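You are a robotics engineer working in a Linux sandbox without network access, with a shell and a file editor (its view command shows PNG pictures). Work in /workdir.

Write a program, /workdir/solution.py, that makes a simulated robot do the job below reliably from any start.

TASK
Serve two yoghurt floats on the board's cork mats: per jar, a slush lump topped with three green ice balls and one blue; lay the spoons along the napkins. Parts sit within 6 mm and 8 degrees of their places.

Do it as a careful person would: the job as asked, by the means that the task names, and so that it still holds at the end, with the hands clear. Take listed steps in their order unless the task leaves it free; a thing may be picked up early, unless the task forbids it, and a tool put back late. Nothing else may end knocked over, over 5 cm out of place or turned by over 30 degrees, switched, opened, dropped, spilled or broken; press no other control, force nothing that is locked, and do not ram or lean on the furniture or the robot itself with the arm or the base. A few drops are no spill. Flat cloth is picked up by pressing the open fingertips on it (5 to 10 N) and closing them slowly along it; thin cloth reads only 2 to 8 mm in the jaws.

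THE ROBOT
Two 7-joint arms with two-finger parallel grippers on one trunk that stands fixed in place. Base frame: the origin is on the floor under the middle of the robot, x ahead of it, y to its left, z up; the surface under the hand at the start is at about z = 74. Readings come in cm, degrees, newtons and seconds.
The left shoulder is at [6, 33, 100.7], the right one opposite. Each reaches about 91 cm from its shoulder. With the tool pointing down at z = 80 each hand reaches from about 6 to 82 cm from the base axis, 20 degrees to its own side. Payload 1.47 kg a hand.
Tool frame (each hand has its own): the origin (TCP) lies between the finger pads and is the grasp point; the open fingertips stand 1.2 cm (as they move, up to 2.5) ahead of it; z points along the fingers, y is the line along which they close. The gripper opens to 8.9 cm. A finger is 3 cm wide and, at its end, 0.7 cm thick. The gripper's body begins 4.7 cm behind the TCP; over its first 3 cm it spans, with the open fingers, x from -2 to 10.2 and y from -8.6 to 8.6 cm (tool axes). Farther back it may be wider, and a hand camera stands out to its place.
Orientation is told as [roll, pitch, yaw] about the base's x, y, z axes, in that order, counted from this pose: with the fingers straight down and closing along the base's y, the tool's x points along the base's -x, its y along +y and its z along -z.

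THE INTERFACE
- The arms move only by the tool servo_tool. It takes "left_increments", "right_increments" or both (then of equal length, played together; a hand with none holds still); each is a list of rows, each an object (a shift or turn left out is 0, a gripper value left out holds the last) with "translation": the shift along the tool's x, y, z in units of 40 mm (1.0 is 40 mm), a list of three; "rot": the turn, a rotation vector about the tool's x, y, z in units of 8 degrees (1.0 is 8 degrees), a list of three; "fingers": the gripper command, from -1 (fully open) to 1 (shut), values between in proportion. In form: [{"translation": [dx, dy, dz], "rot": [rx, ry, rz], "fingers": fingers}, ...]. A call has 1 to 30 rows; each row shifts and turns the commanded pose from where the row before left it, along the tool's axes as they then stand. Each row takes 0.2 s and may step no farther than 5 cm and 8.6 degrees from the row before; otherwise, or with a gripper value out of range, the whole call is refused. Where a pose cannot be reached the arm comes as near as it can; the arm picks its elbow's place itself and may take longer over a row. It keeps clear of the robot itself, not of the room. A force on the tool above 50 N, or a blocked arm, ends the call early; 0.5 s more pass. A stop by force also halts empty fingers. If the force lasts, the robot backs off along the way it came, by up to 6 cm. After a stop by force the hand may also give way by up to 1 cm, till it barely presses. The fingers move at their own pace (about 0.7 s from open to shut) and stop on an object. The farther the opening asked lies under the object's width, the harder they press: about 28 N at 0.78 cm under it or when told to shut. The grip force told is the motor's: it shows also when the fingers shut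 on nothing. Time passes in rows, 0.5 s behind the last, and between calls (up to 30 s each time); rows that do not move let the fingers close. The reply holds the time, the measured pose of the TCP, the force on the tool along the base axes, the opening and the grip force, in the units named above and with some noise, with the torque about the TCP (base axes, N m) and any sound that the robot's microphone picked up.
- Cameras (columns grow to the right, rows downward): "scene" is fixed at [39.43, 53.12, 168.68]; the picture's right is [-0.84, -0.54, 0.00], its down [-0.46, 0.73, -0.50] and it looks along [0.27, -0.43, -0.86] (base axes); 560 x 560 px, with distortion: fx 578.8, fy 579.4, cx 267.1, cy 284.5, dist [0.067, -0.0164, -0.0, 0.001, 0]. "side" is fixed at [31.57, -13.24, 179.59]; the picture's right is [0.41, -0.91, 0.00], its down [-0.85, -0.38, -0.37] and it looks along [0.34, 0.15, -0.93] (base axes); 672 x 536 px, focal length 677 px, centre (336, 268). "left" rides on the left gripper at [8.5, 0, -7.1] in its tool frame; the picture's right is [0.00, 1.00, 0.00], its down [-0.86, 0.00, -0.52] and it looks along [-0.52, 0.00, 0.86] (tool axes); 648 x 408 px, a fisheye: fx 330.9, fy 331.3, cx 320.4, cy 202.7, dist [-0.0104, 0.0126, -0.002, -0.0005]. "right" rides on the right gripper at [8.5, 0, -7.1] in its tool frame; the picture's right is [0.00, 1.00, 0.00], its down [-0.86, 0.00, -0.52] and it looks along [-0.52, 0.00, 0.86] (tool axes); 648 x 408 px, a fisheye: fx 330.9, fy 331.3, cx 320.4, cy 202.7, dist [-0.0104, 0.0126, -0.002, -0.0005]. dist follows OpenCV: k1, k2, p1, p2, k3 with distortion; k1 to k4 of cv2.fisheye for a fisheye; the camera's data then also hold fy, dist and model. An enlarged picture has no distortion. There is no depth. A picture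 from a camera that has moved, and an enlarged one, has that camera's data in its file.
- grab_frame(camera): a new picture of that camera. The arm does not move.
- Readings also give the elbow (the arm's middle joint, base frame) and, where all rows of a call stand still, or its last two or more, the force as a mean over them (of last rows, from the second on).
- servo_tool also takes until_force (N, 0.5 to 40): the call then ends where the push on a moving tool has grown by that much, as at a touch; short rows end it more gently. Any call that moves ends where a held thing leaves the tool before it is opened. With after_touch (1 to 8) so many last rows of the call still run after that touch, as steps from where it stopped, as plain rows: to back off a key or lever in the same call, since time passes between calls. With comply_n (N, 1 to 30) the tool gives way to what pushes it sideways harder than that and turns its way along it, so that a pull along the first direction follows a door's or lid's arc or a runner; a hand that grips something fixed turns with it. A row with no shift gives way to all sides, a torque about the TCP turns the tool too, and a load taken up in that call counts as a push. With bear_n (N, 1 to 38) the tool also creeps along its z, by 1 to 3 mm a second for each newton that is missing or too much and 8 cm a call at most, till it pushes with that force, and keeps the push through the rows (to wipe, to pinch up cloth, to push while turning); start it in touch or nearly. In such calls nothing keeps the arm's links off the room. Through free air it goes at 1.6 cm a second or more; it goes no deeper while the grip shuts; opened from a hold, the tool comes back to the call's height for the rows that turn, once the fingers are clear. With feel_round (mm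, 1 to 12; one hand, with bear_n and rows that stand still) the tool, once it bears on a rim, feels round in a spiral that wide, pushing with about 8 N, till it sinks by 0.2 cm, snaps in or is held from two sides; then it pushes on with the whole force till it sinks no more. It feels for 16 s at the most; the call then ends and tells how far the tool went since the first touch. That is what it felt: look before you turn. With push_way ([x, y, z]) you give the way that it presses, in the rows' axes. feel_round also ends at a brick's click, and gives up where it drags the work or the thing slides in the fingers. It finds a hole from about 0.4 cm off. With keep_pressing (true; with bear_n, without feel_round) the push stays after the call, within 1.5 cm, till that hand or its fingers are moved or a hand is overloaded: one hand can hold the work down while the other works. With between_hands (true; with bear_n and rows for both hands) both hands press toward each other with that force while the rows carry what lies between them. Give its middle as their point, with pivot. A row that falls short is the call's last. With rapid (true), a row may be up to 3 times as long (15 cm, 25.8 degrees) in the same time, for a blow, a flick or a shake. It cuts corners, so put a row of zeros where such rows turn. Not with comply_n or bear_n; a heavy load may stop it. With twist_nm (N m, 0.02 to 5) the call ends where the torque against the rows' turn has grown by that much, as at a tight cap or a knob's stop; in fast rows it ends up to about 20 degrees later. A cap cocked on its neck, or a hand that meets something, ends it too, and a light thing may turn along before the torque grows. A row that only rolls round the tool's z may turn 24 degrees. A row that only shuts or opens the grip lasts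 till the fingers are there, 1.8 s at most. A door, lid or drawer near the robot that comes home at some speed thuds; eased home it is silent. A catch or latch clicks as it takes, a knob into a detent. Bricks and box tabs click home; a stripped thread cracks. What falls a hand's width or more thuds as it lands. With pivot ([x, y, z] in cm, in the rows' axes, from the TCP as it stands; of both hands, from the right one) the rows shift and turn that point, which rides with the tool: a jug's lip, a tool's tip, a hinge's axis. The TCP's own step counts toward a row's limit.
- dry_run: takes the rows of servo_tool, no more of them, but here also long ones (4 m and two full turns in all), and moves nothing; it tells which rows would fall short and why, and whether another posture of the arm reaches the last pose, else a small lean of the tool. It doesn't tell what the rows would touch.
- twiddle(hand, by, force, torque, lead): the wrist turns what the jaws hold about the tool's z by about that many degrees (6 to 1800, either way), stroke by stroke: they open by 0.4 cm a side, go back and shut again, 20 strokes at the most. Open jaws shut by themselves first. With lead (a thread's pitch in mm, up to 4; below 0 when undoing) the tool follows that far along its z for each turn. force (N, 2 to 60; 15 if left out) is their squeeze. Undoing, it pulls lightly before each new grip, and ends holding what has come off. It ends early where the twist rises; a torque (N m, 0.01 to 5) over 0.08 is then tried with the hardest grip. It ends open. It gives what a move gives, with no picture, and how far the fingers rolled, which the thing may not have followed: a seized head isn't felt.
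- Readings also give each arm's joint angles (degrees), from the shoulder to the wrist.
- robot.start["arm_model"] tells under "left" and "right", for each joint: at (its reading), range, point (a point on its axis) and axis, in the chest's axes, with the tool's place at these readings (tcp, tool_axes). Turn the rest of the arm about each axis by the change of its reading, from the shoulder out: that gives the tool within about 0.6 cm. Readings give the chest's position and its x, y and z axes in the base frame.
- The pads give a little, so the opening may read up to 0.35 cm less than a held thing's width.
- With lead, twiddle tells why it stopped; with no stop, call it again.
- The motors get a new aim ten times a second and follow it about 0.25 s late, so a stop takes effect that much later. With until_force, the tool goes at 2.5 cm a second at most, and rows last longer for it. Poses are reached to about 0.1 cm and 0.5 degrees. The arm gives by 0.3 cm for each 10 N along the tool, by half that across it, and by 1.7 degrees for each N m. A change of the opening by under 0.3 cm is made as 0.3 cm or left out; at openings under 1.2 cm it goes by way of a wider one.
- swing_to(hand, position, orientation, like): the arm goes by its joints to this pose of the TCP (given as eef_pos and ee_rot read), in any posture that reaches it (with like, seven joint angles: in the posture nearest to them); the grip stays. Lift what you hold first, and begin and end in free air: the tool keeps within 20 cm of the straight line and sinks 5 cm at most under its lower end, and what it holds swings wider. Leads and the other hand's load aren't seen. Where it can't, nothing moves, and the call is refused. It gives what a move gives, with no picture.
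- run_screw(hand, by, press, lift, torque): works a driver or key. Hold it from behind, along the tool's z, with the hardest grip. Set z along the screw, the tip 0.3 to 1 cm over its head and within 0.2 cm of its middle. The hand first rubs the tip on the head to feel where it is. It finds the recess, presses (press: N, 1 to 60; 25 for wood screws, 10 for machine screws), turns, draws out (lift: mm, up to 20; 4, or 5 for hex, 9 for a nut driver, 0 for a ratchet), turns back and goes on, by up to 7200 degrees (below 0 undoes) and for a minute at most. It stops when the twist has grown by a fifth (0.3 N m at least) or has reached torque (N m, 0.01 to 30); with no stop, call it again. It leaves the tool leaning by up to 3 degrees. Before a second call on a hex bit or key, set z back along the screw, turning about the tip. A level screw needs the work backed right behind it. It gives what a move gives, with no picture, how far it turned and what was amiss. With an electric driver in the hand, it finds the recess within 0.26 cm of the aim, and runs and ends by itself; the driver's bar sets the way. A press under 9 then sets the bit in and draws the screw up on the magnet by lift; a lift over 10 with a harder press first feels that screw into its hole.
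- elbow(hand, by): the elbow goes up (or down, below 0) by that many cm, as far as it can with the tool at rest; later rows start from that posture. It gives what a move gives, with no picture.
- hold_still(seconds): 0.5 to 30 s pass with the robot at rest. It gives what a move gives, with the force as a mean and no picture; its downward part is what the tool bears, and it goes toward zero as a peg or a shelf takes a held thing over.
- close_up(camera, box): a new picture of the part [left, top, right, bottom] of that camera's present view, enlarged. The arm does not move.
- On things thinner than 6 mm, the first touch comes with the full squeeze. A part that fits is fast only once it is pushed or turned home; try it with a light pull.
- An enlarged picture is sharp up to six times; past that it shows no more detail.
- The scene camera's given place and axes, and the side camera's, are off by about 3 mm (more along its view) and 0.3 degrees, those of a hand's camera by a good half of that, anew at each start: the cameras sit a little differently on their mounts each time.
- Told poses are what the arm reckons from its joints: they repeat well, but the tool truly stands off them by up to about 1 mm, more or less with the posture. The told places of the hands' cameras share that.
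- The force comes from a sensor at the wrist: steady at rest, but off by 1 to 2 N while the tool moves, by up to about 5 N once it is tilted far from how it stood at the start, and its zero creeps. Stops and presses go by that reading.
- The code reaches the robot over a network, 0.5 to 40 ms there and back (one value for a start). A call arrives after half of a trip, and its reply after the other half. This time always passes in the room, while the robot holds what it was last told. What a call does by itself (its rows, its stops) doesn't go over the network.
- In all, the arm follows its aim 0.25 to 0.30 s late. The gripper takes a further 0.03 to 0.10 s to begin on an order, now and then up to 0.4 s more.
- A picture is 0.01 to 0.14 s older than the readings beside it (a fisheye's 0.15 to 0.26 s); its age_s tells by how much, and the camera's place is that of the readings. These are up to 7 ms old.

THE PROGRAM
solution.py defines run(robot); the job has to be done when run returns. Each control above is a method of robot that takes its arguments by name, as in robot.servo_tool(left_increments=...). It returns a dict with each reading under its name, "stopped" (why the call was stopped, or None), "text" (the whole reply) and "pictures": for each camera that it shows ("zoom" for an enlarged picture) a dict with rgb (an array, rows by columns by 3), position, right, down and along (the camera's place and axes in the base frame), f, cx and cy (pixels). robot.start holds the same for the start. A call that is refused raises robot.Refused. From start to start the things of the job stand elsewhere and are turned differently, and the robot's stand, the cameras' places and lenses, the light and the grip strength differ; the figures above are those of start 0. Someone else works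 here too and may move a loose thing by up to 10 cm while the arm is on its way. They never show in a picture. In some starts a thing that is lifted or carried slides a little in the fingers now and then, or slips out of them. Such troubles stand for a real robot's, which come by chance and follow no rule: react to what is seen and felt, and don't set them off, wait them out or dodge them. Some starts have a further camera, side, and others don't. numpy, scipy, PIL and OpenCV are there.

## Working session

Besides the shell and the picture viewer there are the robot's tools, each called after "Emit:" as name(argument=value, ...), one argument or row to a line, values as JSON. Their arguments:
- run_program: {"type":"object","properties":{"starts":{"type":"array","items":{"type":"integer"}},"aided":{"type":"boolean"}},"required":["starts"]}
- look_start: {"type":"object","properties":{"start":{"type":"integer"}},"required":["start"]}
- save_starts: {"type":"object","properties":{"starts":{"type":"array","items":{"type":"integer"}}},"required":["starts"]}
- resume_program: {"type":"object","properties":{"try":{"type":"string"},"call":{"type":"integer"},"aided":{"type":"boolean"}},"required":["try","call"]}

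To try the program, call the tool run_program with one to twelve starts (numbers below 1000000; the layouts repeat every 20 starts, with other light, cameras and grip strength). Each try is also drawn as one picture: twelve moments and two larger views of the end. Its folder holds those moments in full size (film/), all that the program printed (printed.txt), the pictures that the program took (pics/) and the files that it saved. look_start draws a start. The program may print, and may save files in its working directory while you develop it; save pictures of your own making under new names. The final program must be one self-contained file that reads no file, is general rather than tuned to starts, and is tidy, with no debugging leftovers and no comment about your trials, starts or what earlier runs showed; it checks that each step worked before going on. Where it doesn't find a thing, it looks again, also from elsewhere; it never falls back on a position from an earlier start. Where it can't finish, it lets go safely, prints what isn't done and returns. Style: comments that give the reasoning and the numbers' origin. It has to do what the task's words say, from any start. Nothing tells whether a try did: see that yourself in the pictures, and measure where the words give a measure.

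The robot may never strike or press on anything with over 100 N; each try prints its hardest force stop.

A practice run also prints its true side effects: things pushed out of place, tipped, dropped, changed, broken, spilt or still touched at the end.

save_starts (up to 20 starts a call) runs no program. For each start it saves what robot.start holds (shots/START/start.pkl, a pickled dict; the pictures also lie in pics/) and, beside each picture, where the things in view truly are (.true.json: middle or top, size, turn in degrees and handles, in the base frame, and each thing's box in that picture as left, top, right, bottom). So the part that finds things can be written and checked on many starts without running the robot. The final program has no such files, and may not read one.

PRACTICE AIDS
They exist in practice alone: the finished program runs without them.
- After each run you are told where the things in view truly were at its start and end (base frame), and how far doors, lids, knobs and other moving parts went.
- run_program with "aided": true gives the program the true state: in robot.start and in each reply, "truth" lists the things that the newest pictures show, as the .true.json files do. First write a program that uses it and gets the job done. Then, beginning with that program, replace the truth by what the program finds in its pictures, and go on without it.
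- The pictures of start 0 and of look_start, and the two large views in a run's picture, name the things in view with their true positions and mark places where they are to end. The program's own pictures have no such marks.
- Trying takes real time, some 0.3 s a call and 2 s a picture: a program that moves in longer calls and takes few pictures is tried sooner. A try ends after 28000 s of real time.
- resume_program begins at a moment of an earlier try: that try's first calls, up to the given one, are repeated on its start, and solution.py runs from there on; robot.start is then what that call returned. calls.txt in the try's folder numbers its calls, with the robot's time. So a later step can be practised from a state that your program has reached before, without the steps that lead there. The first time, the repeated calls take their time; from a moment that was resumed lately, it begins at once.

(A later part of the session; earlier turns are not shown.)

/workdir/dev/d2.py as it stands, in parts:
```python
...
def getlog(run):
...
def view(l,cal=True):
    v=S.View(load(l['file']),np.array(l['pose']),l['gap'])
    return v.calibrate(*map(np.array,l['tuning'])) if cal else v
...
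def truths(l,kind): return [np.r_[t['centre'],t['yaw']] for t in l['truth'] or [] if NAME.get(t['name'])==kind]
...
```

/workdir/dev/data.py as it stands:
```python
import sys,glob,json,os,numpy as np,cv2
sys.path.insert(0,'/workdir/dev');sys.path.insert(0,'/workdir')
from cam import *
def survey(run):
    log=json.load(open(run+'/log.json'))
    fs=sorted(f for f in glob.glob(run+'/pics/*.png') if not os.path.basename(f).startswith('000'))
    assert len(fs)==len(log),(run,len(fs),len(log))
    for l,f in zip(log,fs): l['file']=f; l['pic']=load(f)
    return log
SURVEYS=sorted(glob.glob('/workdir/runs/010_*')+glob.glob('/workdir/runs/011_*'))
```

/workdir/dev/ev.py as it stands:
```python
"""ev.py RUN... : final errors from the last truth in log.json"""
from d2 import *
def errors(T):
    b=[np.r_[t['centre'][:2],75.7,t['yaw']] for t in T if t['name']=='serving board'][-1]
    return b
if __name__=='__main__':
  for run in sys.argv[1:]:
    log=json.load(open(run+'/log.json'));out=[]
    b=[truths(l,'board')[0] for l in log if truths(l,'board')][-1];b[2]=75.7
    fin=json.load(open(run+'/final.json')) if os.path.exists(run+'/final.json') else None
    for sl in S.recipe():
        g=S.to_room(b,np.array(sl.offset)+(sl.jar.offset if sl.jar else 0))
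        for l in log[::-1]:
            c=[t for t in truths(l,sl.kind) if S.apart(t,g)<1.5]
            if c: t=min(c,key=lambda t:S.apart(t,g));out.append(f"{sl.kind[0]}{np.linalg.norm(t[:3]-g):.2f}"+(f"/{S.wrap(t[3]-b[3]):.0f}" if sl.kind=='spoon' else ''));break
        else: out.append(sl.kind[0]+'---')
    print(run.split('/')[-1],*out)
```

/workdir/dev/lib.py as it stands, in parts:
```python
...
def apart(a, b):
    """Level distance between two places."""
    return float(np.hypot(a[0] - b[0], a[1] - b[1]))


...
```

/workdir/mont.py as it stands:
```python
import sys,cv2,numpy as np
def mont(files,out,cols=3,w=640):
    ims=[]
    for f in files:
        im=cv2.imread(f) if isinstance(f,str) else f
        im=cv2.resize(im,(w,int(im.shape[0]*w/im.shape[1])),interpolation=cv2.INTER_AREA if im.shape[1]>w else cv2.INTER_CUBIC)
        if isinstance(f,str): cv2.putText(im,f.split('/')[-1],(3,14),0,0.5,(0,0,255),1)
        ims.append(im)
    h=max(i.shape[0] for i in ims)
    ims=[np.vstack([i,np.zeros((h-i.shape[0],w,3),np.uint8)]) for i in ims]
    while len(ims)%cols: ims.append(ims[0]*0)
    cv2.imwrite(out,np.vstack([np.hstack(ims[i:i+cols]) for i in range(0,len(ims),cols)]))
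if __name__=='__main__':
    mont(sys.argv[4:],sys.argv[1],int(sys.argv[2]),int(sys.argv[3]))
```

Emit:
run_program(
  starts=[106,127,148,169,190,211,232,253],
  aided=true,
)

```text
start 106: the program ran to its end; ended at 1000 s after 682 calls; force stops 0; side effects: none; picture: runs/022_start106/film.png
truly, at the start (base frame, cm): serving board middle [43.5, 2.9, 74.9], turned 10.0 degrees; glass jar middle [57.3, 42.0, 78.6], turned -148.0 degrees; slush lump middle [58.8, 28.7, 75.7], turned -54.0 degrees; float spoon middle [70.8, -23.1, 76.1], turned -81.0 degrees; green ice ball middle [66.9, -8.2, 75.2], turned -153.0 degrees; green ice ball middle [51.1, -11.8, 75.2], turned 31.0 degrees; green ice ball middle [33.7, -27.9, 75.2], turned -101.0 degrees; blue ice ball middle [48.9, -42.2, 75.2], turned 130.0 degrees; glass jar middle [75.9, 15.7, 78.6], turned 85.0 degrees; slush lump middle [63.5, 22.2, 75.7], turned -54.0 degrees; float spoon middle [71.7, -28.2, 76.1], turned -81.0 degrees; green ice ball middle [44.5, -21.5, 75.2], turned -67.0 degrees; green ice ball middle [51.4, -31.1, 75.7], turned -2.0 degrees; green ice ball middle [73.7, -14.5, 75.2], turned -89.0 degrees; blue ice ball middle [61.1, -46.7, 75.2], turned -144.0 degrees; ice ball mould middle [53.7, -28.8, 74.4], turned -86.0 degrees
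truly, at the end (base frame, cm): serving board middle [43.5, 2.9, 74.9], turned 10.0 degrees; glass jar middle [32.6, 1.2, 79.8], turned 152.0 degrees; slush lump middle [32.5, 1.3, 79.9], turned -99.0 degrees; float spoon middle [40.4, 2.9, 76.2], turned 10.0 degrees; green ice ball middle [46.7, 5.2, 82.4], turned -124.0 degrees; green ice ball middle [33.5, 2.6, 82.4], turned 27.0 degrees; green ice ball middle [31.5, -0.2, 82.4], turned -82.0 degrees; blue ice ball middle [49.7, 3.0, 82.4], turned 174.0 degrees; glass jar middle [48.3, 4.0, 79.8], turned 72.0 degrees; slush lump middle [48.2, 3.9, 79.9], turned -73.0 degrees; float spoon middle [56.1, 5.7, 76.2], turned 11.0 degrees; green ice ball middle [31.1, 2.1, 82.4], turned -24.0 degrees; green ice ball middle [47.0, 2.6, 82.4], turned 47.0 degrees; green ice ball middle [49.2, 5.7, 82.4], turned -38.0 degrees; blue ice ball middle [33.8, 0.2, 82.4], turned -83.0 degrees; ice ball mould middle [53.7, -28.8, 74.4], turned -86.0 degrees
Both floats are served.

start 127: the program ran to its end; ended at 1011 s after 669 calls; force stops 0; side effects: none; picture: runs/022_start127/film.png
truly, at the start (base frame, cm): serving board middle [58.0, 10.0, 74.9], turned -90.0 degrees; glass jar middle [75.1, 45.6, 78.6], turned 17.0 degrees; slush lump middle [52.0, 44.0, 75.7], turned -80.0 degrees; float spoon middle [73.7, -20.1, 76.1], turned -98.0 degrees; green ice ball middle [47.2, -3.9, 75.2], turned -84.0 degrees; green ice ball middle [47.2, 19.7, 75.2], turned 46.0 degrees; green ice ball middle [42.7, -33.6, 75.2], turned -124.0 degrees; blue ice ball middle [44.6, -11.0, 75.2], turned -85.0 degrees; glass jar middle [72.2, 11.3, 78.6], turned -56.0 degrees; slush lump middle [53.4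, 36.1, 75.7], turned -80.0 degrees; float spoon middle [73.0, -25.2, 76.1], turned -98.0 degrees; green ice ball middle [76.0, 2.3, 75.2], turned -157.0 degrees; green ice ball middle [44.6, -28.4, 75.2], turned 172.0 degrees; green ice ball middle [63.9, -34.3, 75.2], turned -8.0 degrees; blue ice ball middle [70.5, -1.0, 75.2], turned 173.0 degrees; slush dish middle [52.7, 40.0, 74.4], turned -80.0 degrees
truly, at the end (base frame, cm): serving board middle [58.0, 10.0, 74.9], turned -90.0 degrees; glass jar middle [58.1, 4.9, 79.8], turned -28.0 degrees; slush lump middle [58.1, 5.0, 79.9], turned -136.0 degrees; float spoon middle [58.1, -3.0, 76.2], turned -90.0 degrees; green ice ball middle [59.3, 22.3, 82.4], turned -83.0 degrees; green ice ball middle [59.3, 19.8, 82.4], turned 62.0 degrees; green ice ball middle [59.6, 3.8, 82.4], turned -98.0 degrees; blue ice ball middle [56.9, 19.9, 82.4], turned -56.0 degrees; glass jar middle [58.1, 20.9, 79.8], turned -56.0 degrees; slush lump middle [58.1, 21.0, 79.9], turned -68.0 degrees; float spoon middle [58.1, 13.0, 76.2], turned -90.0 degrees; green ice ball middle [56.9, 6.4, 82.4], turned -149.0 degrees; green ice ball middle [59.3, 6.3, 82.4], turned 173.0 degrees; green ice ball middle [56.9, 22.3, 82.4], turned 38.0 degrees; blue ice ball middle [56.9, 4.0, 82.4], turned 173.0 degrees; slush dish middle [52.7, 40.0, 74.4], turned -80.0 degrees
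Both floats are served.

start 148: the program ran to its end; ended at 1400 s after 955 calls; force stops 0; side effects: none; picture: runs/022_start148/film.png
truly, at the start (base frame, cm): serving board middle [58.0, -5.0, 74.9], turned -90.0 degrees; glass jar middle [69.2, 38.9, 78.6], turned -95.0 degrees; slush lump middle [55.0, 31.1, 75.7], turned -117.0 degrees; float spoon middle [70.1, -30.6, 76.1], turned -86.0 degrees; green ice ball middle [72.7, -43.7, 75.2], turned 72.0 degrees; green ice ball middle [34.9, -34.6, 75.2], turned -172.0 degrees; green ice ball middle [37.7, -3.8, 75.2], turned 130.0 degrees; blue ice ball middle [77.3, -8.9, 75.2], turned 167.0 degrees; glass jar middle [72.9, 11.5, 78.6], turned 125.0 degrees; slush lump middle [51.4, 23.9, 75.7], turned -117.0 degrees; float spoon middle [70.5, -35.7, 76.1], turned -86.0 degrees; green ice ball middle [45.3, -9.9, 75.2], turned -115.0 degrees; green ice ball middle [42.5, -34.1, 75.2], turned 149.0 degrees; green ice ball middle [43.9, -26.4, 75.2], turned 55.0 degrees; blue ice ball middle [73.2, -15.2, 75.2], turned 142.0 degrees; ice ball mould middle [55.5, -34.0, 74.4], turned -90.0 degrees
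truly, at the end (base frame, cm): serving board middle [58.0, -5.0, 74.9], turned -90.0 degrees; glass jar middle [58.1, 6.0, 79.8], turned -125.0 degrees; slush lump middle [58.0, 5.9, 79.9], turned -155.0 degrees; float spoon middle [58.1, -2.0, 76.2], turned -90.0 degrees; green ice ball middle [59.3, -11.1, 82.4], turned 102.0 degrees; green ice ball middle [56.9, -8.6, 82.4], turned -155.0 degrees; green ice ball middle [59.3, 4.8, 82.4], turned 142.0 degrees; blue ice ball middle [56.9, -11.2, 82.4], turned -176.0 degrees; glass jar middle [58.1, -10.0, 79.8], turned 94.0 degrees; slush lump middle [58.2, -10.0, 79.9], turned -148.0 degrees; float spoon middle [68.0, -31.5, 75.7], turned 5.0 degrees; green ice ball middle [59.2, 7.3, 82.4], turned -100.0 degrees; green ice ball middle [56.8, 7.3, 82.4], turned -163.0 degrees; green ice ball middle [59.2, -8.7, 82.4], turned 70.0 degrees; blue ice ball middle [56.8, 4.8, 82.4], turned 158.0 degrees; ice ball mould middle [55.5, -34.0, 74.4], turned -90.0 degrees
Looking again: the green is not where it was.
Looking again: the spoon slipped out of the fingers.
Looking again: no spoon is in view.
Looking again: no spoon is in view.
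Looking again: no spoon is in view.
Looking again: no spoon is in view.
Looking again: no spoon is in view.
Looking again: no spoon is in view.
Not done: spoon 2

start 169: the program ran to its end; ended at 739 s after 483 calls; force stops 0; side effects: none; picture: runs/022_start169/film.png
truly, at the start (base frame, cm): serving board middle [61.5, -1.6, 74.9], turned -97.0 degrees; glass jar middle [82.7, 17.2, 78.6], turned 86.0 degrees; slush lump middle [56.2, 30.4, 75.7], turned -125.0 degrees; float spoon middle [71.4, -26.4, 76.1], turned -87.0 degrees; green ice ball middle [39.4, -9.7, 75.2], turned -155.0 degrees; green ice ball middle [50.0, -44.8, 75.2], turned -50.0 degrees; green ice ball middle [31.0, -21.4, 75.2], turned 159.0 degrees; blue ice ball middle [49.7, 7.0, 75.2], turned -97.0 degrees; glass jar middle [84.1, 31.7, 78.6], turned 138.0 degrees; slush lump middle [51.7, 23.9, 75.7], turned -125.0 degrees; float spoon middle [71.6, -31.6, 76.1], turned -87.0 degrees; green ice ball middle [44.7, -18.5, 75.2], turned -91.0 degrees; green ice ball middle [76.0, -19.0, 75.2], turned 168.0 degrees; green ice ball middle [59.7, -43.2, 75.2], turned -35.0 degrees; blue ice ball middle [45.7, -34.8, 75.2], turned -89.0 degrees; ice ball mould middle [55.5, -29.0, 74.4], turned -90.0 degrees
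truly, at the end (base frame, cm): serving board middle [61.5, -1.6, 74.9], turned -97.0 degrees; glass jar middle [61.1, -6.7, 79.8], turned 69.0 degrees; slush lump middle [62.8, 9.1, 79.9], turned -154.0 degrees; float spoon middle [71.4, -26.4, 76.1], turned -87.0 degrees; green ice ball middle [39.4, -9.7, 75.2], turned -155.0 degrees; green ice ball middle [50.0, -44.8, 75.2], turned -50.0 degrees; green ice ball middle [31.0, -21.4, 75.2], turned 159.0 degrees; blue ice ball middle [49.7, 7.0, 75.2], turned -97.0 degrees; glass jar middle [63.0, 9.2, 79.8], turned 107.0 degrees; slush lump middle [60.6, -5.8, 81.0], turned -25.0 degrees; float spoon middle [71.6, -31.6, 76.1], turned -87.0 degrees; green ice ball middle [44.7, -18.5, 75.2], turned -91.0 degrees; green ice ball middle [76.0, -19.0, 75.2], turned 168.0 degrees; green ice ball middle [59.7, -43.2, 75.2], turned -35.0 degrees; blue ice ball middle [45.7, -34.8, 75.2], turned -89.0 degrees; ice ball mould middle [55.5, -29.0, 74.4], turned -90.0 degrees
Looking again: the lump did not land in the jar.
Looking again: no lump is in view.
Looking again: no lump is in view.
Looking again: no lump is in view.
Looking again: no lump is in view.
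Looking again: no lump is in view.
Looking again: no lump is in view.
Looking again: no lump is in view.
Not done: lump in jar 2, green ball in jar 1, green ball in jar 1, green ball in jar 1, blue ball in jar 1, green ball in jar 2, green ball in jar 2, green ball in jar 2, blue ball in jar 2, spoon 1, spoon 2

start 190: the program ran to its end; ended at 609 s after 414 calls; force stops 0; side effects: none; picture: runs/022_start190/film.png
truly, at the start (base frame, cm): serving board middle [45.7, 7.6, 74.9], turned 162.0 degrees; glass jar middle [64.9, 31.0, 78.6], turned -108.0 degrees; slush lump middle [48.6, 40.3, 75.7], turned -89.0 degrees; float spoon middle [71.0, -20.9, 76.1], turned -108.0 degrees; green ice ball middle [77.7, -9.9, 75.2], turned -34.0 degrees; green ice ball middle [58.8, -7.6, 75.2], turned -159.0 degrees; green ice ball middle [50.6, -39.2, 75.2], turned 55.0 degrees; blue ice ball middle [69.2, -2.5, 75.2], turned 178.0 degrees; glass jar middle [72.3, 15.6, 78.6], turned 160.0 degrees; slush lump middle [48.7, 32.3, 75.7], turned -89.0 degrees; float spoon middle [69.4, -25.8, 76.1], turned -108.0 degrees; green ice ball middle [49.1, -7.8, 75.2], turned 8.0 degrees; green ice ball middle [72.5, -7.8, 75.2], turned -36.0 degrees; green ice ball middle [78.0, -32.6, 75.2], turned 129.0 degrees; blue ice ball middle [70.5, -14.0, 75.2], turned 167.0 degrees; ice ball mould middle [55.5, -24.0, 74.4], turned -90.0 degrees
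truly, at the end (base frame, cm): serving board middle [45.7, 7.6, 74.9], turned 162.0 degrees; glass jar middle [61.6, 35.3, 78.6], turned -103.0 degrees; slush lump middle [48.6, 40.3, 75.7], turned -89.0 degrees; float spoon middle [71.0, -20.9, 76.1], turned -108.0 degrees; green ice ball middle [77.7, -9.9, 75.2], turned -34.0 degrees; green ice ball middle [58.8, -7.6, 75.2], turned -159.0 degrees; green ice ball middle [50.6, -39.2, 75.2], turned 55.0 degrees; blue ice ball middle [69.2, -2.5, 75.2], turned 178.0 degrees; glass jar middle [72.3, 15.6, 78.6], turned 160.0 degrees; slush lump middle [48.7, 32.3, 75.7], turned -89.0 degrees; float spoon middle [69.4, -25.8, 76.1], turned -108.0 degrees; green ice ball middle [49.1, -7.8, 75.2], turned 8.0 degrees; green ice ball middle [72.5, -7.8, 75.2], turned -36.0 degrees; green ice ball middle [78.0, -32.6, 75.2], turned 129.0 degrees; blue ice ball middle [70.5, -14.0, 75.2], turned 167.0 degrees; slush dish middle [48.6, 36.3, 74.4], turned -89.0 degrees
Looking again: the jar is not where it was.
Looking again: the board is not where it was.
Looking again: the board is not where it was.
Looking again: the board is not where it was.
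Looking again: the board is not where it was.
Looking again: the board is not where it was.
Looking again: the board is not where it was.
Looking again: the board is not where it was.
Not done: jar 1, jar 2, lump in jar 1, lump in jar 2, green ball in jar 1, green ball in jar 1, green ball in jar 1, blue ball in jar 1, green ball in jar 2, green ball in jar 2, green ball in jar 2, blue ball in jar 2, spoon 1, spoon 2

start 211: the program ran to its end; ended at 895 s after 592 calls; force stops 0; side effects: none; picture: runs/022_start211/film.png
truly, at the start (base frame, cm): serving board middle [69.4, 17.4, 74.9], turned -84.0 degrees; glass jar middle [52.7, 23.5, 78.6], turned -166.0 degrees; slush lump middle [53.4, 51.0, 75.7], turned -59.0 degrees; float spoon middle [80.8, -5.4, 76.1], turned -75.0 degrees; green ice ball middle [69.1, -3.5, 75.2], turned 161.0 degrees; green ice ball middle [47.1, -22.6, 75.2], turned 86.0 degrees; green ice ball middle [41.4, -27.9, 75.2], turned -56.0 degrees; blue ice ball middle [36.3, -7.7, 75.2], turned 85.0 degrees; glass jar middle [78.3, 53.1, 78.6], turned 116.0 degrees; slush lump middle [57.5, 44.1, 75.7], turned -59.0 degrees; float spoon middle [82.1, -10.4, 76.1], turned -75.0 degrees; green ice ball middle [73.1, -25.4, 75.2], turned 169.0 degrees; green ice ball middle [47.8, 14.2, 75.2], turned 138.0 degrees; green ice ball middle [41.2, 7.5, 75.2], turned 51.0 degrees; blue ice ball middle [49.0, 8.7, 75.2], turned -100.0 degrees; slush dish middle [55.4, 47.6, 74.4], turned -59.0 degrees
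truly, at the end (base frame, cm): serving board middle [69.4, 17.4, 74.9], turned -84.0 degrees; glass jar middle [68.2, 28.1, 79.8], turned -152.0 degrees; slush lump middle [69.8, 12.1, 79.9], turned -88.0 degrees; float spoon middle [70.8, 4.4, 76.2], turned -84.0 degrees; green ice ball middle [71.3, 11.1, 82.4], turned 169.0 degrees; green ice ball middle [70.9, 13.5, 82.4], turned 71.0 degrees; green ice ball middle [66.7, 29.4, 82.4], turned 3.0 degrees; blue ice ball middle [68.9, 11.0, 82.4], turned 130.0 degrees; glass jar middle [69.8, 12.2, 79.8], turned 86.0 degrees; slush lump middle [68.2, 28.2, 79.9], turned -42.0 degrees; float spoon middle [69.2, 20.4, 76.2], turned -83.0 degrees; green ice ball middle [68.5, 13.4, 82.4], turned -153.0 degrees; green ice ball middle [69.7, 27.0, 82.4], turned 165.0 degrees; green ice ball middle [69.3, 29.7, 82.4], turned 80.0 degrees; blue ice ball middle [67.1, 26.9, 82.4], turned -69.0 degrees; slush dish middle [55.4, 47.6, 74.4], turned -59.0 degrees
Both floats are served.

start 232: the program ran to its end; ended at 912 s after 609 calls; force stops 0; side effects: none; picture: runs/022_start232/film.png
truly, at the start (base frame, cm): serving board middle [57.4, 9.2, 74.9], turned -89.0 degrees; glass jar middle [69.5, 44.5, 78.6], turned 18.0 degrees; slush lump middle [51.1, 41.1, 75.7], turned -77.0 degrees; float spoon middle [74.1, -17.9, 76.1], turned -100.0 degrees; green ice ball middle [50.3, -38.1, 75.2], turned 30.0 degrees; green ice ball middle [45.1, 2.3, 75.2], turned -161.0 degrees; green ice ball middle [35.6, -13.9, 75.2], turned -80.0 degrees; blue ice ball middle [46.5, -8.1, 75.2], turned 145.0 degrees; glass jar middle [76.6, 8.5, 78.6], turned 176.0 degrees; slush lump middle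 [52.9, 33.3, 75.7], turned -77.0 degrees; float spoon middle [73.2, -23.1, 76.1], turned -100.0 degrees; green ice ball middle [69.3, 4.1, 75.2], turned 179.0 degrees; green ice ball middle [38.6, 9.1, 75.2], turned -172.0 degrees; green ice ball middle [74.9, -7.1, 75.2], turned 71.0 degrees; blue ice ball middle [41.9, -20.0, 75.2], turned 99.0 degrees; slush dish middle [52.0, 37.2, 74.4], turned -77.0 degrees
truly, at the end (base frame, cm): serving board middle [57.4, 9.2, 74.9], turned -89.0 degrees; glass jar middle [57.1, 20.1, 79.8], turned -13.0 degrees; slush lump middle [57.4, 4.1, 79.9], turned -123.0 degrees; float spoon middle [57.8, -3.8, 76.2], turned -89.0 degrees; green ice ball middle [58.7, 5.5, 82.4], turned 59.0 degrees; green ice ball middle [55.9, 21.3, 82.4], turned -134.0 degrees; green ice ball middle [58.3, 21.3, 82.4], turned -39.0 degrees; blue ice ball middle [56.2, 2.9, 82.4], turned 130.0 degrees; glass jar middle [57.4, 4.1, 79.8], turned 161.0 degrees; slush lump middle [57.1, 20.1, 79.9], turned -39.0 degrees; float spoon middle [57.5, 12.2, 76.2], turned -89.0 degrees; green ice ball middle [58.5, 3.0, 82.4], turned 157.0 degrees; green ice ball middle [58.5, 18.9, 82.4], turned -165.0 degrees; green ice ball middle [56.1, 5.6, 82.4], turned 81.0 degrees; blue ice ball middle [55.9, 18.8, 82.4], turned 143.0 degrees; slush dish middle [52.0, 37.2, 74.4], turned -77.0 degrees
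Both floats are served.

start 253: the program ran to its end; ended at 873 s after 586 calls; force stops 0; side effects: none; picture: runs/022_start253/film.png
truly, at the start (base frame, cm): serving board middle [62.4, 3.9, 74.9], turned -84.0 degrees; glass jar middle [76.4, 41.9, 78.6], turned 97.0 degrees; slush lump middle [44.4, 35.1, 75.7], turned -76.0 degrees; float spoon middle [71.1, -21.4, 76.1], turned -90.0 degrees; green ice ball middle [77.7, 10.8, 75.2], turned -175.0 degrees; green ice ball middle [46.6, 9.1, 75.2], turned 91.0 degrees; green ice ball middle [66.1, -32.6, 75.2], turned -20.0 degrees; blue ice ball middle [76.4, -8.0, 75.2], turned -89.0 degrees; glass jar middle [69.7, 27.4, 78.6], turned 7.0 degrees; slush lump middle [46.4, 27.3, 75.7], turned -76.0 degrees; float spoon middle [71.1, -26.6, 76.1], turned -90.0 degrees; green ice ball middle [44.4, -3.2, 75.2], turned 63.0 degrees; green ice ball middle [75.0, -16.0, 75.2], turned 109.0 degrees; green ice ball middle [77.5, 0.8, 75.2], turned 55.0 degrees; blue ice ball middle [84.5, -25.3, 75.2], turned -120.0 degrees; slush dish middle [45.4, 31.2, 74.4], turned -76.0 degrees
truly, at the end (base frame, cm): serving board middle [62.4, 3.9, 74.9], turned -84.0 degrees; glass jar middle [63.0, -1.1, 79.8], turned 67.0 degrees; slush lump middle [62.9, -1.0, 79.9], turned -103.0 degrees; float spoon middle [63.9, -9.0, 76.2], turned -83.0 degrees; green ice ball middle [59.9, 16.2, 82.4], turned 175.0 degrees; green ice ball middle [62.4, 16.4, 82.4], turned 107.0 degrees; green ice ball middle [64.2, 0.4, 82.4], turned -52.0 degrees; blue ice ball middle [60.2, 13.5, 82.4], turned -59.0 degrees; glass jar middle [61.2, 14.8, 79.8], turned -8.0 degrees; slush lump middle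 [61.2, 14.9, 79.9], turned -58.0 degrees; float spoon middle [62.3, 6.9, 76.2], turned -84.0 degrees; green ice ball middle [62.8, 13.8, 82.4], turned 93.0 degrees; green ice ball middle [64.3, -2.2, 82.4], turned 91.0 degrees; green ice ball middle [61.5, 0.3, 82.4], turned 58.0 degrees; blue ice ball middle [61.9, -2.4, 82.4], turned -87.0 degrees; slush dish middle [45.4, 31.2, 74.4], turned -76.0 degrees
Both floats are served.
```

```bash
cd /workdir/dev; cat > rep.sh <<'E'
#!/bin/bash
cd /workdir/dev; R=$(ls -d ../runs/$1_start*); python3 ev.py $R; for r in $R; do grep -E "TROUBLE|short|stuck|servo|no stroke|touch|Error" $r/notes.txt | cut -c1-${2:-170} | head -8 | sed "s|^|${r##*start} |"; done
E
chmod +x rep.sh; ./rep.sh 022
```

```text
022_start106 j0.22 j0.26 l0.35 l0.26 g0.19 g0.25 g0.29 b0.35 g0.54 g0.56 g0.50 b0.26 s0.44/0 s0.48/1
022_start127 j0.14 j0.14 l0.10 l0.10 g0.11 g0.08 g0.15 b0.17 g0.11 g0.38 g0.22 b0.26 s0.00/0 s0.00/0
022_start148 j0.10 j0.10 l0.10 l0.20 g0.08 g0.08 g0.08 b0.03 g0.08 g0.15 g0.22 b0.13 s0.00/0 s---
022_start169 j0.20 j0.25 l0.22 l1.37 g--- g--- g--- b--- g--- g--- g--- b--- s--- s---
022_start190 j2.00 j--- l--- l--- g--- g--- g--- b--- g--- g--- g--- b--- s--- s---
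022_start211 j0.24 j0.26 l0.15 l0.35 g0.04 g0.27 g0.21 b0.11 g0.29 g0.24 g0.14 b0.11 s0.02/1 s0.10/0
022_start232 j0.15 j0.13 l0.15 l0.13 g0.18 g0.11 g0.12 b0.19 g0.06 g0.23 g0.24 b0.10 s0.05/0 s0.07/0
022_start253 j0.06 j0.08 l0.08 l0.08 g0.22 g0.21 g0.27 b0.04 g0.23 g0.05 g0.29 b0.07 s0.11/0 s0.05/1
148 TROUBLE the green is not where it was
148    servo: stopped in row 8 (right hand): the held thing left the tool; the commanded pose is now the measured one [] 933.7
148 TROUBLE the spoon slipped out of the fingers
148 TROUBLE no spoon is in view
148 TROUBLE no spoon is in view
148 TROUBLE no spoon is in view
148 TROUBLE no spoon is in view
148 TROUBLE no spoon is in view
169 TROUBLE the lump did not land in the jar
169 TROUBLE no lump is in view
169 TROUBLE no lump is in view
169 TROUBLE no lump is in view
169 TROUBLE no lump is in view
169 TROUBLE no lump is in view
169 TROUBLE no lump is in view
169 TROUBLE no lump is in view
190 TROUBLE the jar is not where it was
190 TROUBLE the board is not where it was
190 TROUBLE the board is not where it was
190 TROUBLE the board is not where it was
190 TROUBLE the board is not where it was
190 TROUBLE the board is not where it was
190 TROUBLE the board is not where it was
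190 TROUBLE the board is not where it was
```

```bash
cd /workdir/dev && grep -E "survey|board|check" ../runs/022_start106/notes.txt | cut -c1-150; grep -E "survey|board|check|plan" ../runs/022_start190/notes.txt | cut -c1-150 | head -8; grep -B12 -m1 TROUBLE ../runs/022_start169/notes.txt | cut -c1-170; grep -B4 -A3 "servo" ../runs/022_start148/notes.txt | cut -c1-170
cat > t.py <<'E'
from d2 import *
ims=[]
def first(log,f): return [l for l in log if f(l)]
log=getlog('022_start190');l=first(log,lambda l:'put_on_board' in l['by'])[0];ims.append(np.asarray(view(l).picture['rgb'])[...,::-1])
log=getlog('022_start169');l=first(log,lambda l:'look_into' in l['by'])
k=[x for x in l if any(t[2]>80.5 for t in truths(x,'lump'))][0];ims.append(np.asarray(view(k).picture['rgb'])[...,::-1]);print([t for t in k['truth'] if 'lump' in t['name']])
log=getlog('022_start148');l=[x for x in log[-20:] if 'sweep' in x['by'] and x['hand']=='right'];l=min(l,key=lambda x:S.apart(view(x).eye,(68,-31)));ims.append(np.asarray(view(l).picture['rgb'])[...,::-1]);print([t for t in l['truth'] if 'spoon' in t['name']])
log=getlog('022_start106');ims.append(np.asarray(view(log[7]).picture['rgb'])[...,::-1]);print(truths(log[7],'board'))
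cv2.imwrite('/tmp/a.png',np.vstack([np.hstack(ims[:2]),np.hstack(ims[2:])]))
E
python3 t.py
```

```text
[8 t39] survey [43.35  3.25 75.67 10.2 ] [2, 2, 6, 2, 2]
[11 t74] board [ 0.09 -0.1   0.   -0.4 ] 0.76 0.45
[12 t92] check jar 1 [  0.01   0.07   0.03 -10.2 ] 0.0
[15 t116] board [ 0.06 -0.18  0.01 -0.2 ] 0.89 0.42
[16 t133] check jar 2 [ -0.13   0.01   0.03 -10.2 ] 0.0
[75 t868] board [ 0.09 -0.22  0.   -0.42] 1.0 0.19
[76 t888] check spoon 1 [-0.11  0.03  0.03  0.24] 0.24
[79 t919] board [ 0.07 -0.45 -0.    0.35] 0.75 0.24
[80 t936] check spoon 2 [-0.1  -0.03  0.03  0.43] 0.43
[81 t946] check jar 1 [  0.05  -0.     0.03 -10.2 ] 0.0
[84 t977] check jar 2 [ -0.09   0.     0.03 -10.2 ] 0.0
[86 t985] check spoon 1 [-0.09  0.25  0.03 -0.04] 0.04
[87 t988] check spoon 2 [-0.12  0.15  0.03  0.05] 0.05
[8 t38] survey [ 45.61   7.66  75.7  522.05] [2, 2, 6, 2, 2]
[8 t38] plan jar 1 left [64.83 31.02 78.6   0.  ] 0.0 0.0 0.0 -0.0
[17 t80] survey [ 45.62   7.65  75.7  522.07] [2, 2, 6, 2, 2]
[17 t80] plan jar 1 left [61.38 35.44 78.6   0.  ] 0.0 0.0 0.0 -0.0
[20 t111] board [-0.64  0.26  0.    0.26] 1.0 0.02
TROUBLE the board is not where it was
[28 t157] survey [ 45.61   7.65  75.7  522.05] [2, 2, 6, 2, 2]
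[28 t157] plan jar 1 left [61.45 35.42 78.6   0.  ] 0.0 0.0 0.0 -0.0
[21 t216] stroke [-82.53   0.     0.  ] [0.45 0.65 0.  ] -0.03 0.1 1.8 [-0.3 -0.4  2.8]
[22 t221] rim [ 0.02 -0.01] 0.98 1.0
[22 t221] stock [-0.17 -0.18] off 0.25
[22 t221] plan lump in jar 2 left [51.7  23.83 75.75  0.04] 0.0 345.0 0.0 -0.0
[24 t236] took [51.69 23.88 75.75  0.01] [ 0.03 -0.    2.23] 4.84 2.2
[25 t242] inhand [ 0.03 -0.    2.23] 0.02 0.71
[25 t242] rim [0.01 0.02] 0.97 1.0
[25 t249] aim [ 0.02 -0.03  4.93] [0. 0.] []
[25 t249] release [ 61.06  -6.62  86.96 -29.9    0.    -0.2 ] 4.84 2.6 [ 0.1 -0.1 -0.5]
[26 t255] rim [ 0.04 -0.02] 0.98 1.0
[27 t261] rim [0.05 0.05] 0.98 1.0
[27 t261] stock off
TROUBLE the lump did not land in the jar
[85 t910] release [54.31 -1.98 78.82  0.2  23.8  -0.4 ] 1.09 22.0 [0.7 0.  0.2]
[86 t917] check spoon 1 [ 0.07 -0.02  0.03 -0.21] 0.21
[86 t917] plan spoon 2 right [ 70.61 -35.78  76.1  274.75] (-2.8, 90.0, 24.0, 0.0) 90.0 24.0 -1.85
[88 t932] took [ 70.58 -35.76  76.1  274.64] [ 2.51 -0.    3.98] 1.09 22.1
   servo: stopped in row 8 (right hand): the held thing left the tool; the commanded pose is now the measured one [] 933.7
TROUBLE the spoon slipped out of the fingers
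[88 t934] clear 8.88 0.0 
[96 t962] survey [ 58.07  -4.95  75.68 270.07] [2, 0, 0, 0, 1]
[{'name': 'slush lump', 'centre': [63.3, 10.2, 80.9], 'size': [5.0, 4.9, 2.6], 'yaw': -161.0, 'tilt': 42, 'foot_top_z': [77.6, 84.2]}, {'name': 'slush lump', 'centre': [51.7, 23.9, 75.7], 'size': [5.0, 4.9, 2.6], 'yaw': -125.0, 'tilt': 0, 'foot_top_z': [74.4, 77.0]}]
[{'name': 'float spoon', 'centre': [58.1, -2.0, 76.2], 'size': [2.5, 14.2, 1.0], 'yaw': -90.0, 'tilt': 0, 'foot_top_z': [75.7, 76.7]}, {'name': 'float spoon', 'centre': [68.0, -31.5, 75.7], 'size': [2.5, 14.2, 1.0], 'yaw': 5.0, 'tilt': 88, 'foot_top_z': [74.0, 77.4]}]
[array([43.5,  2.9, 74.9, 10. ])]
```

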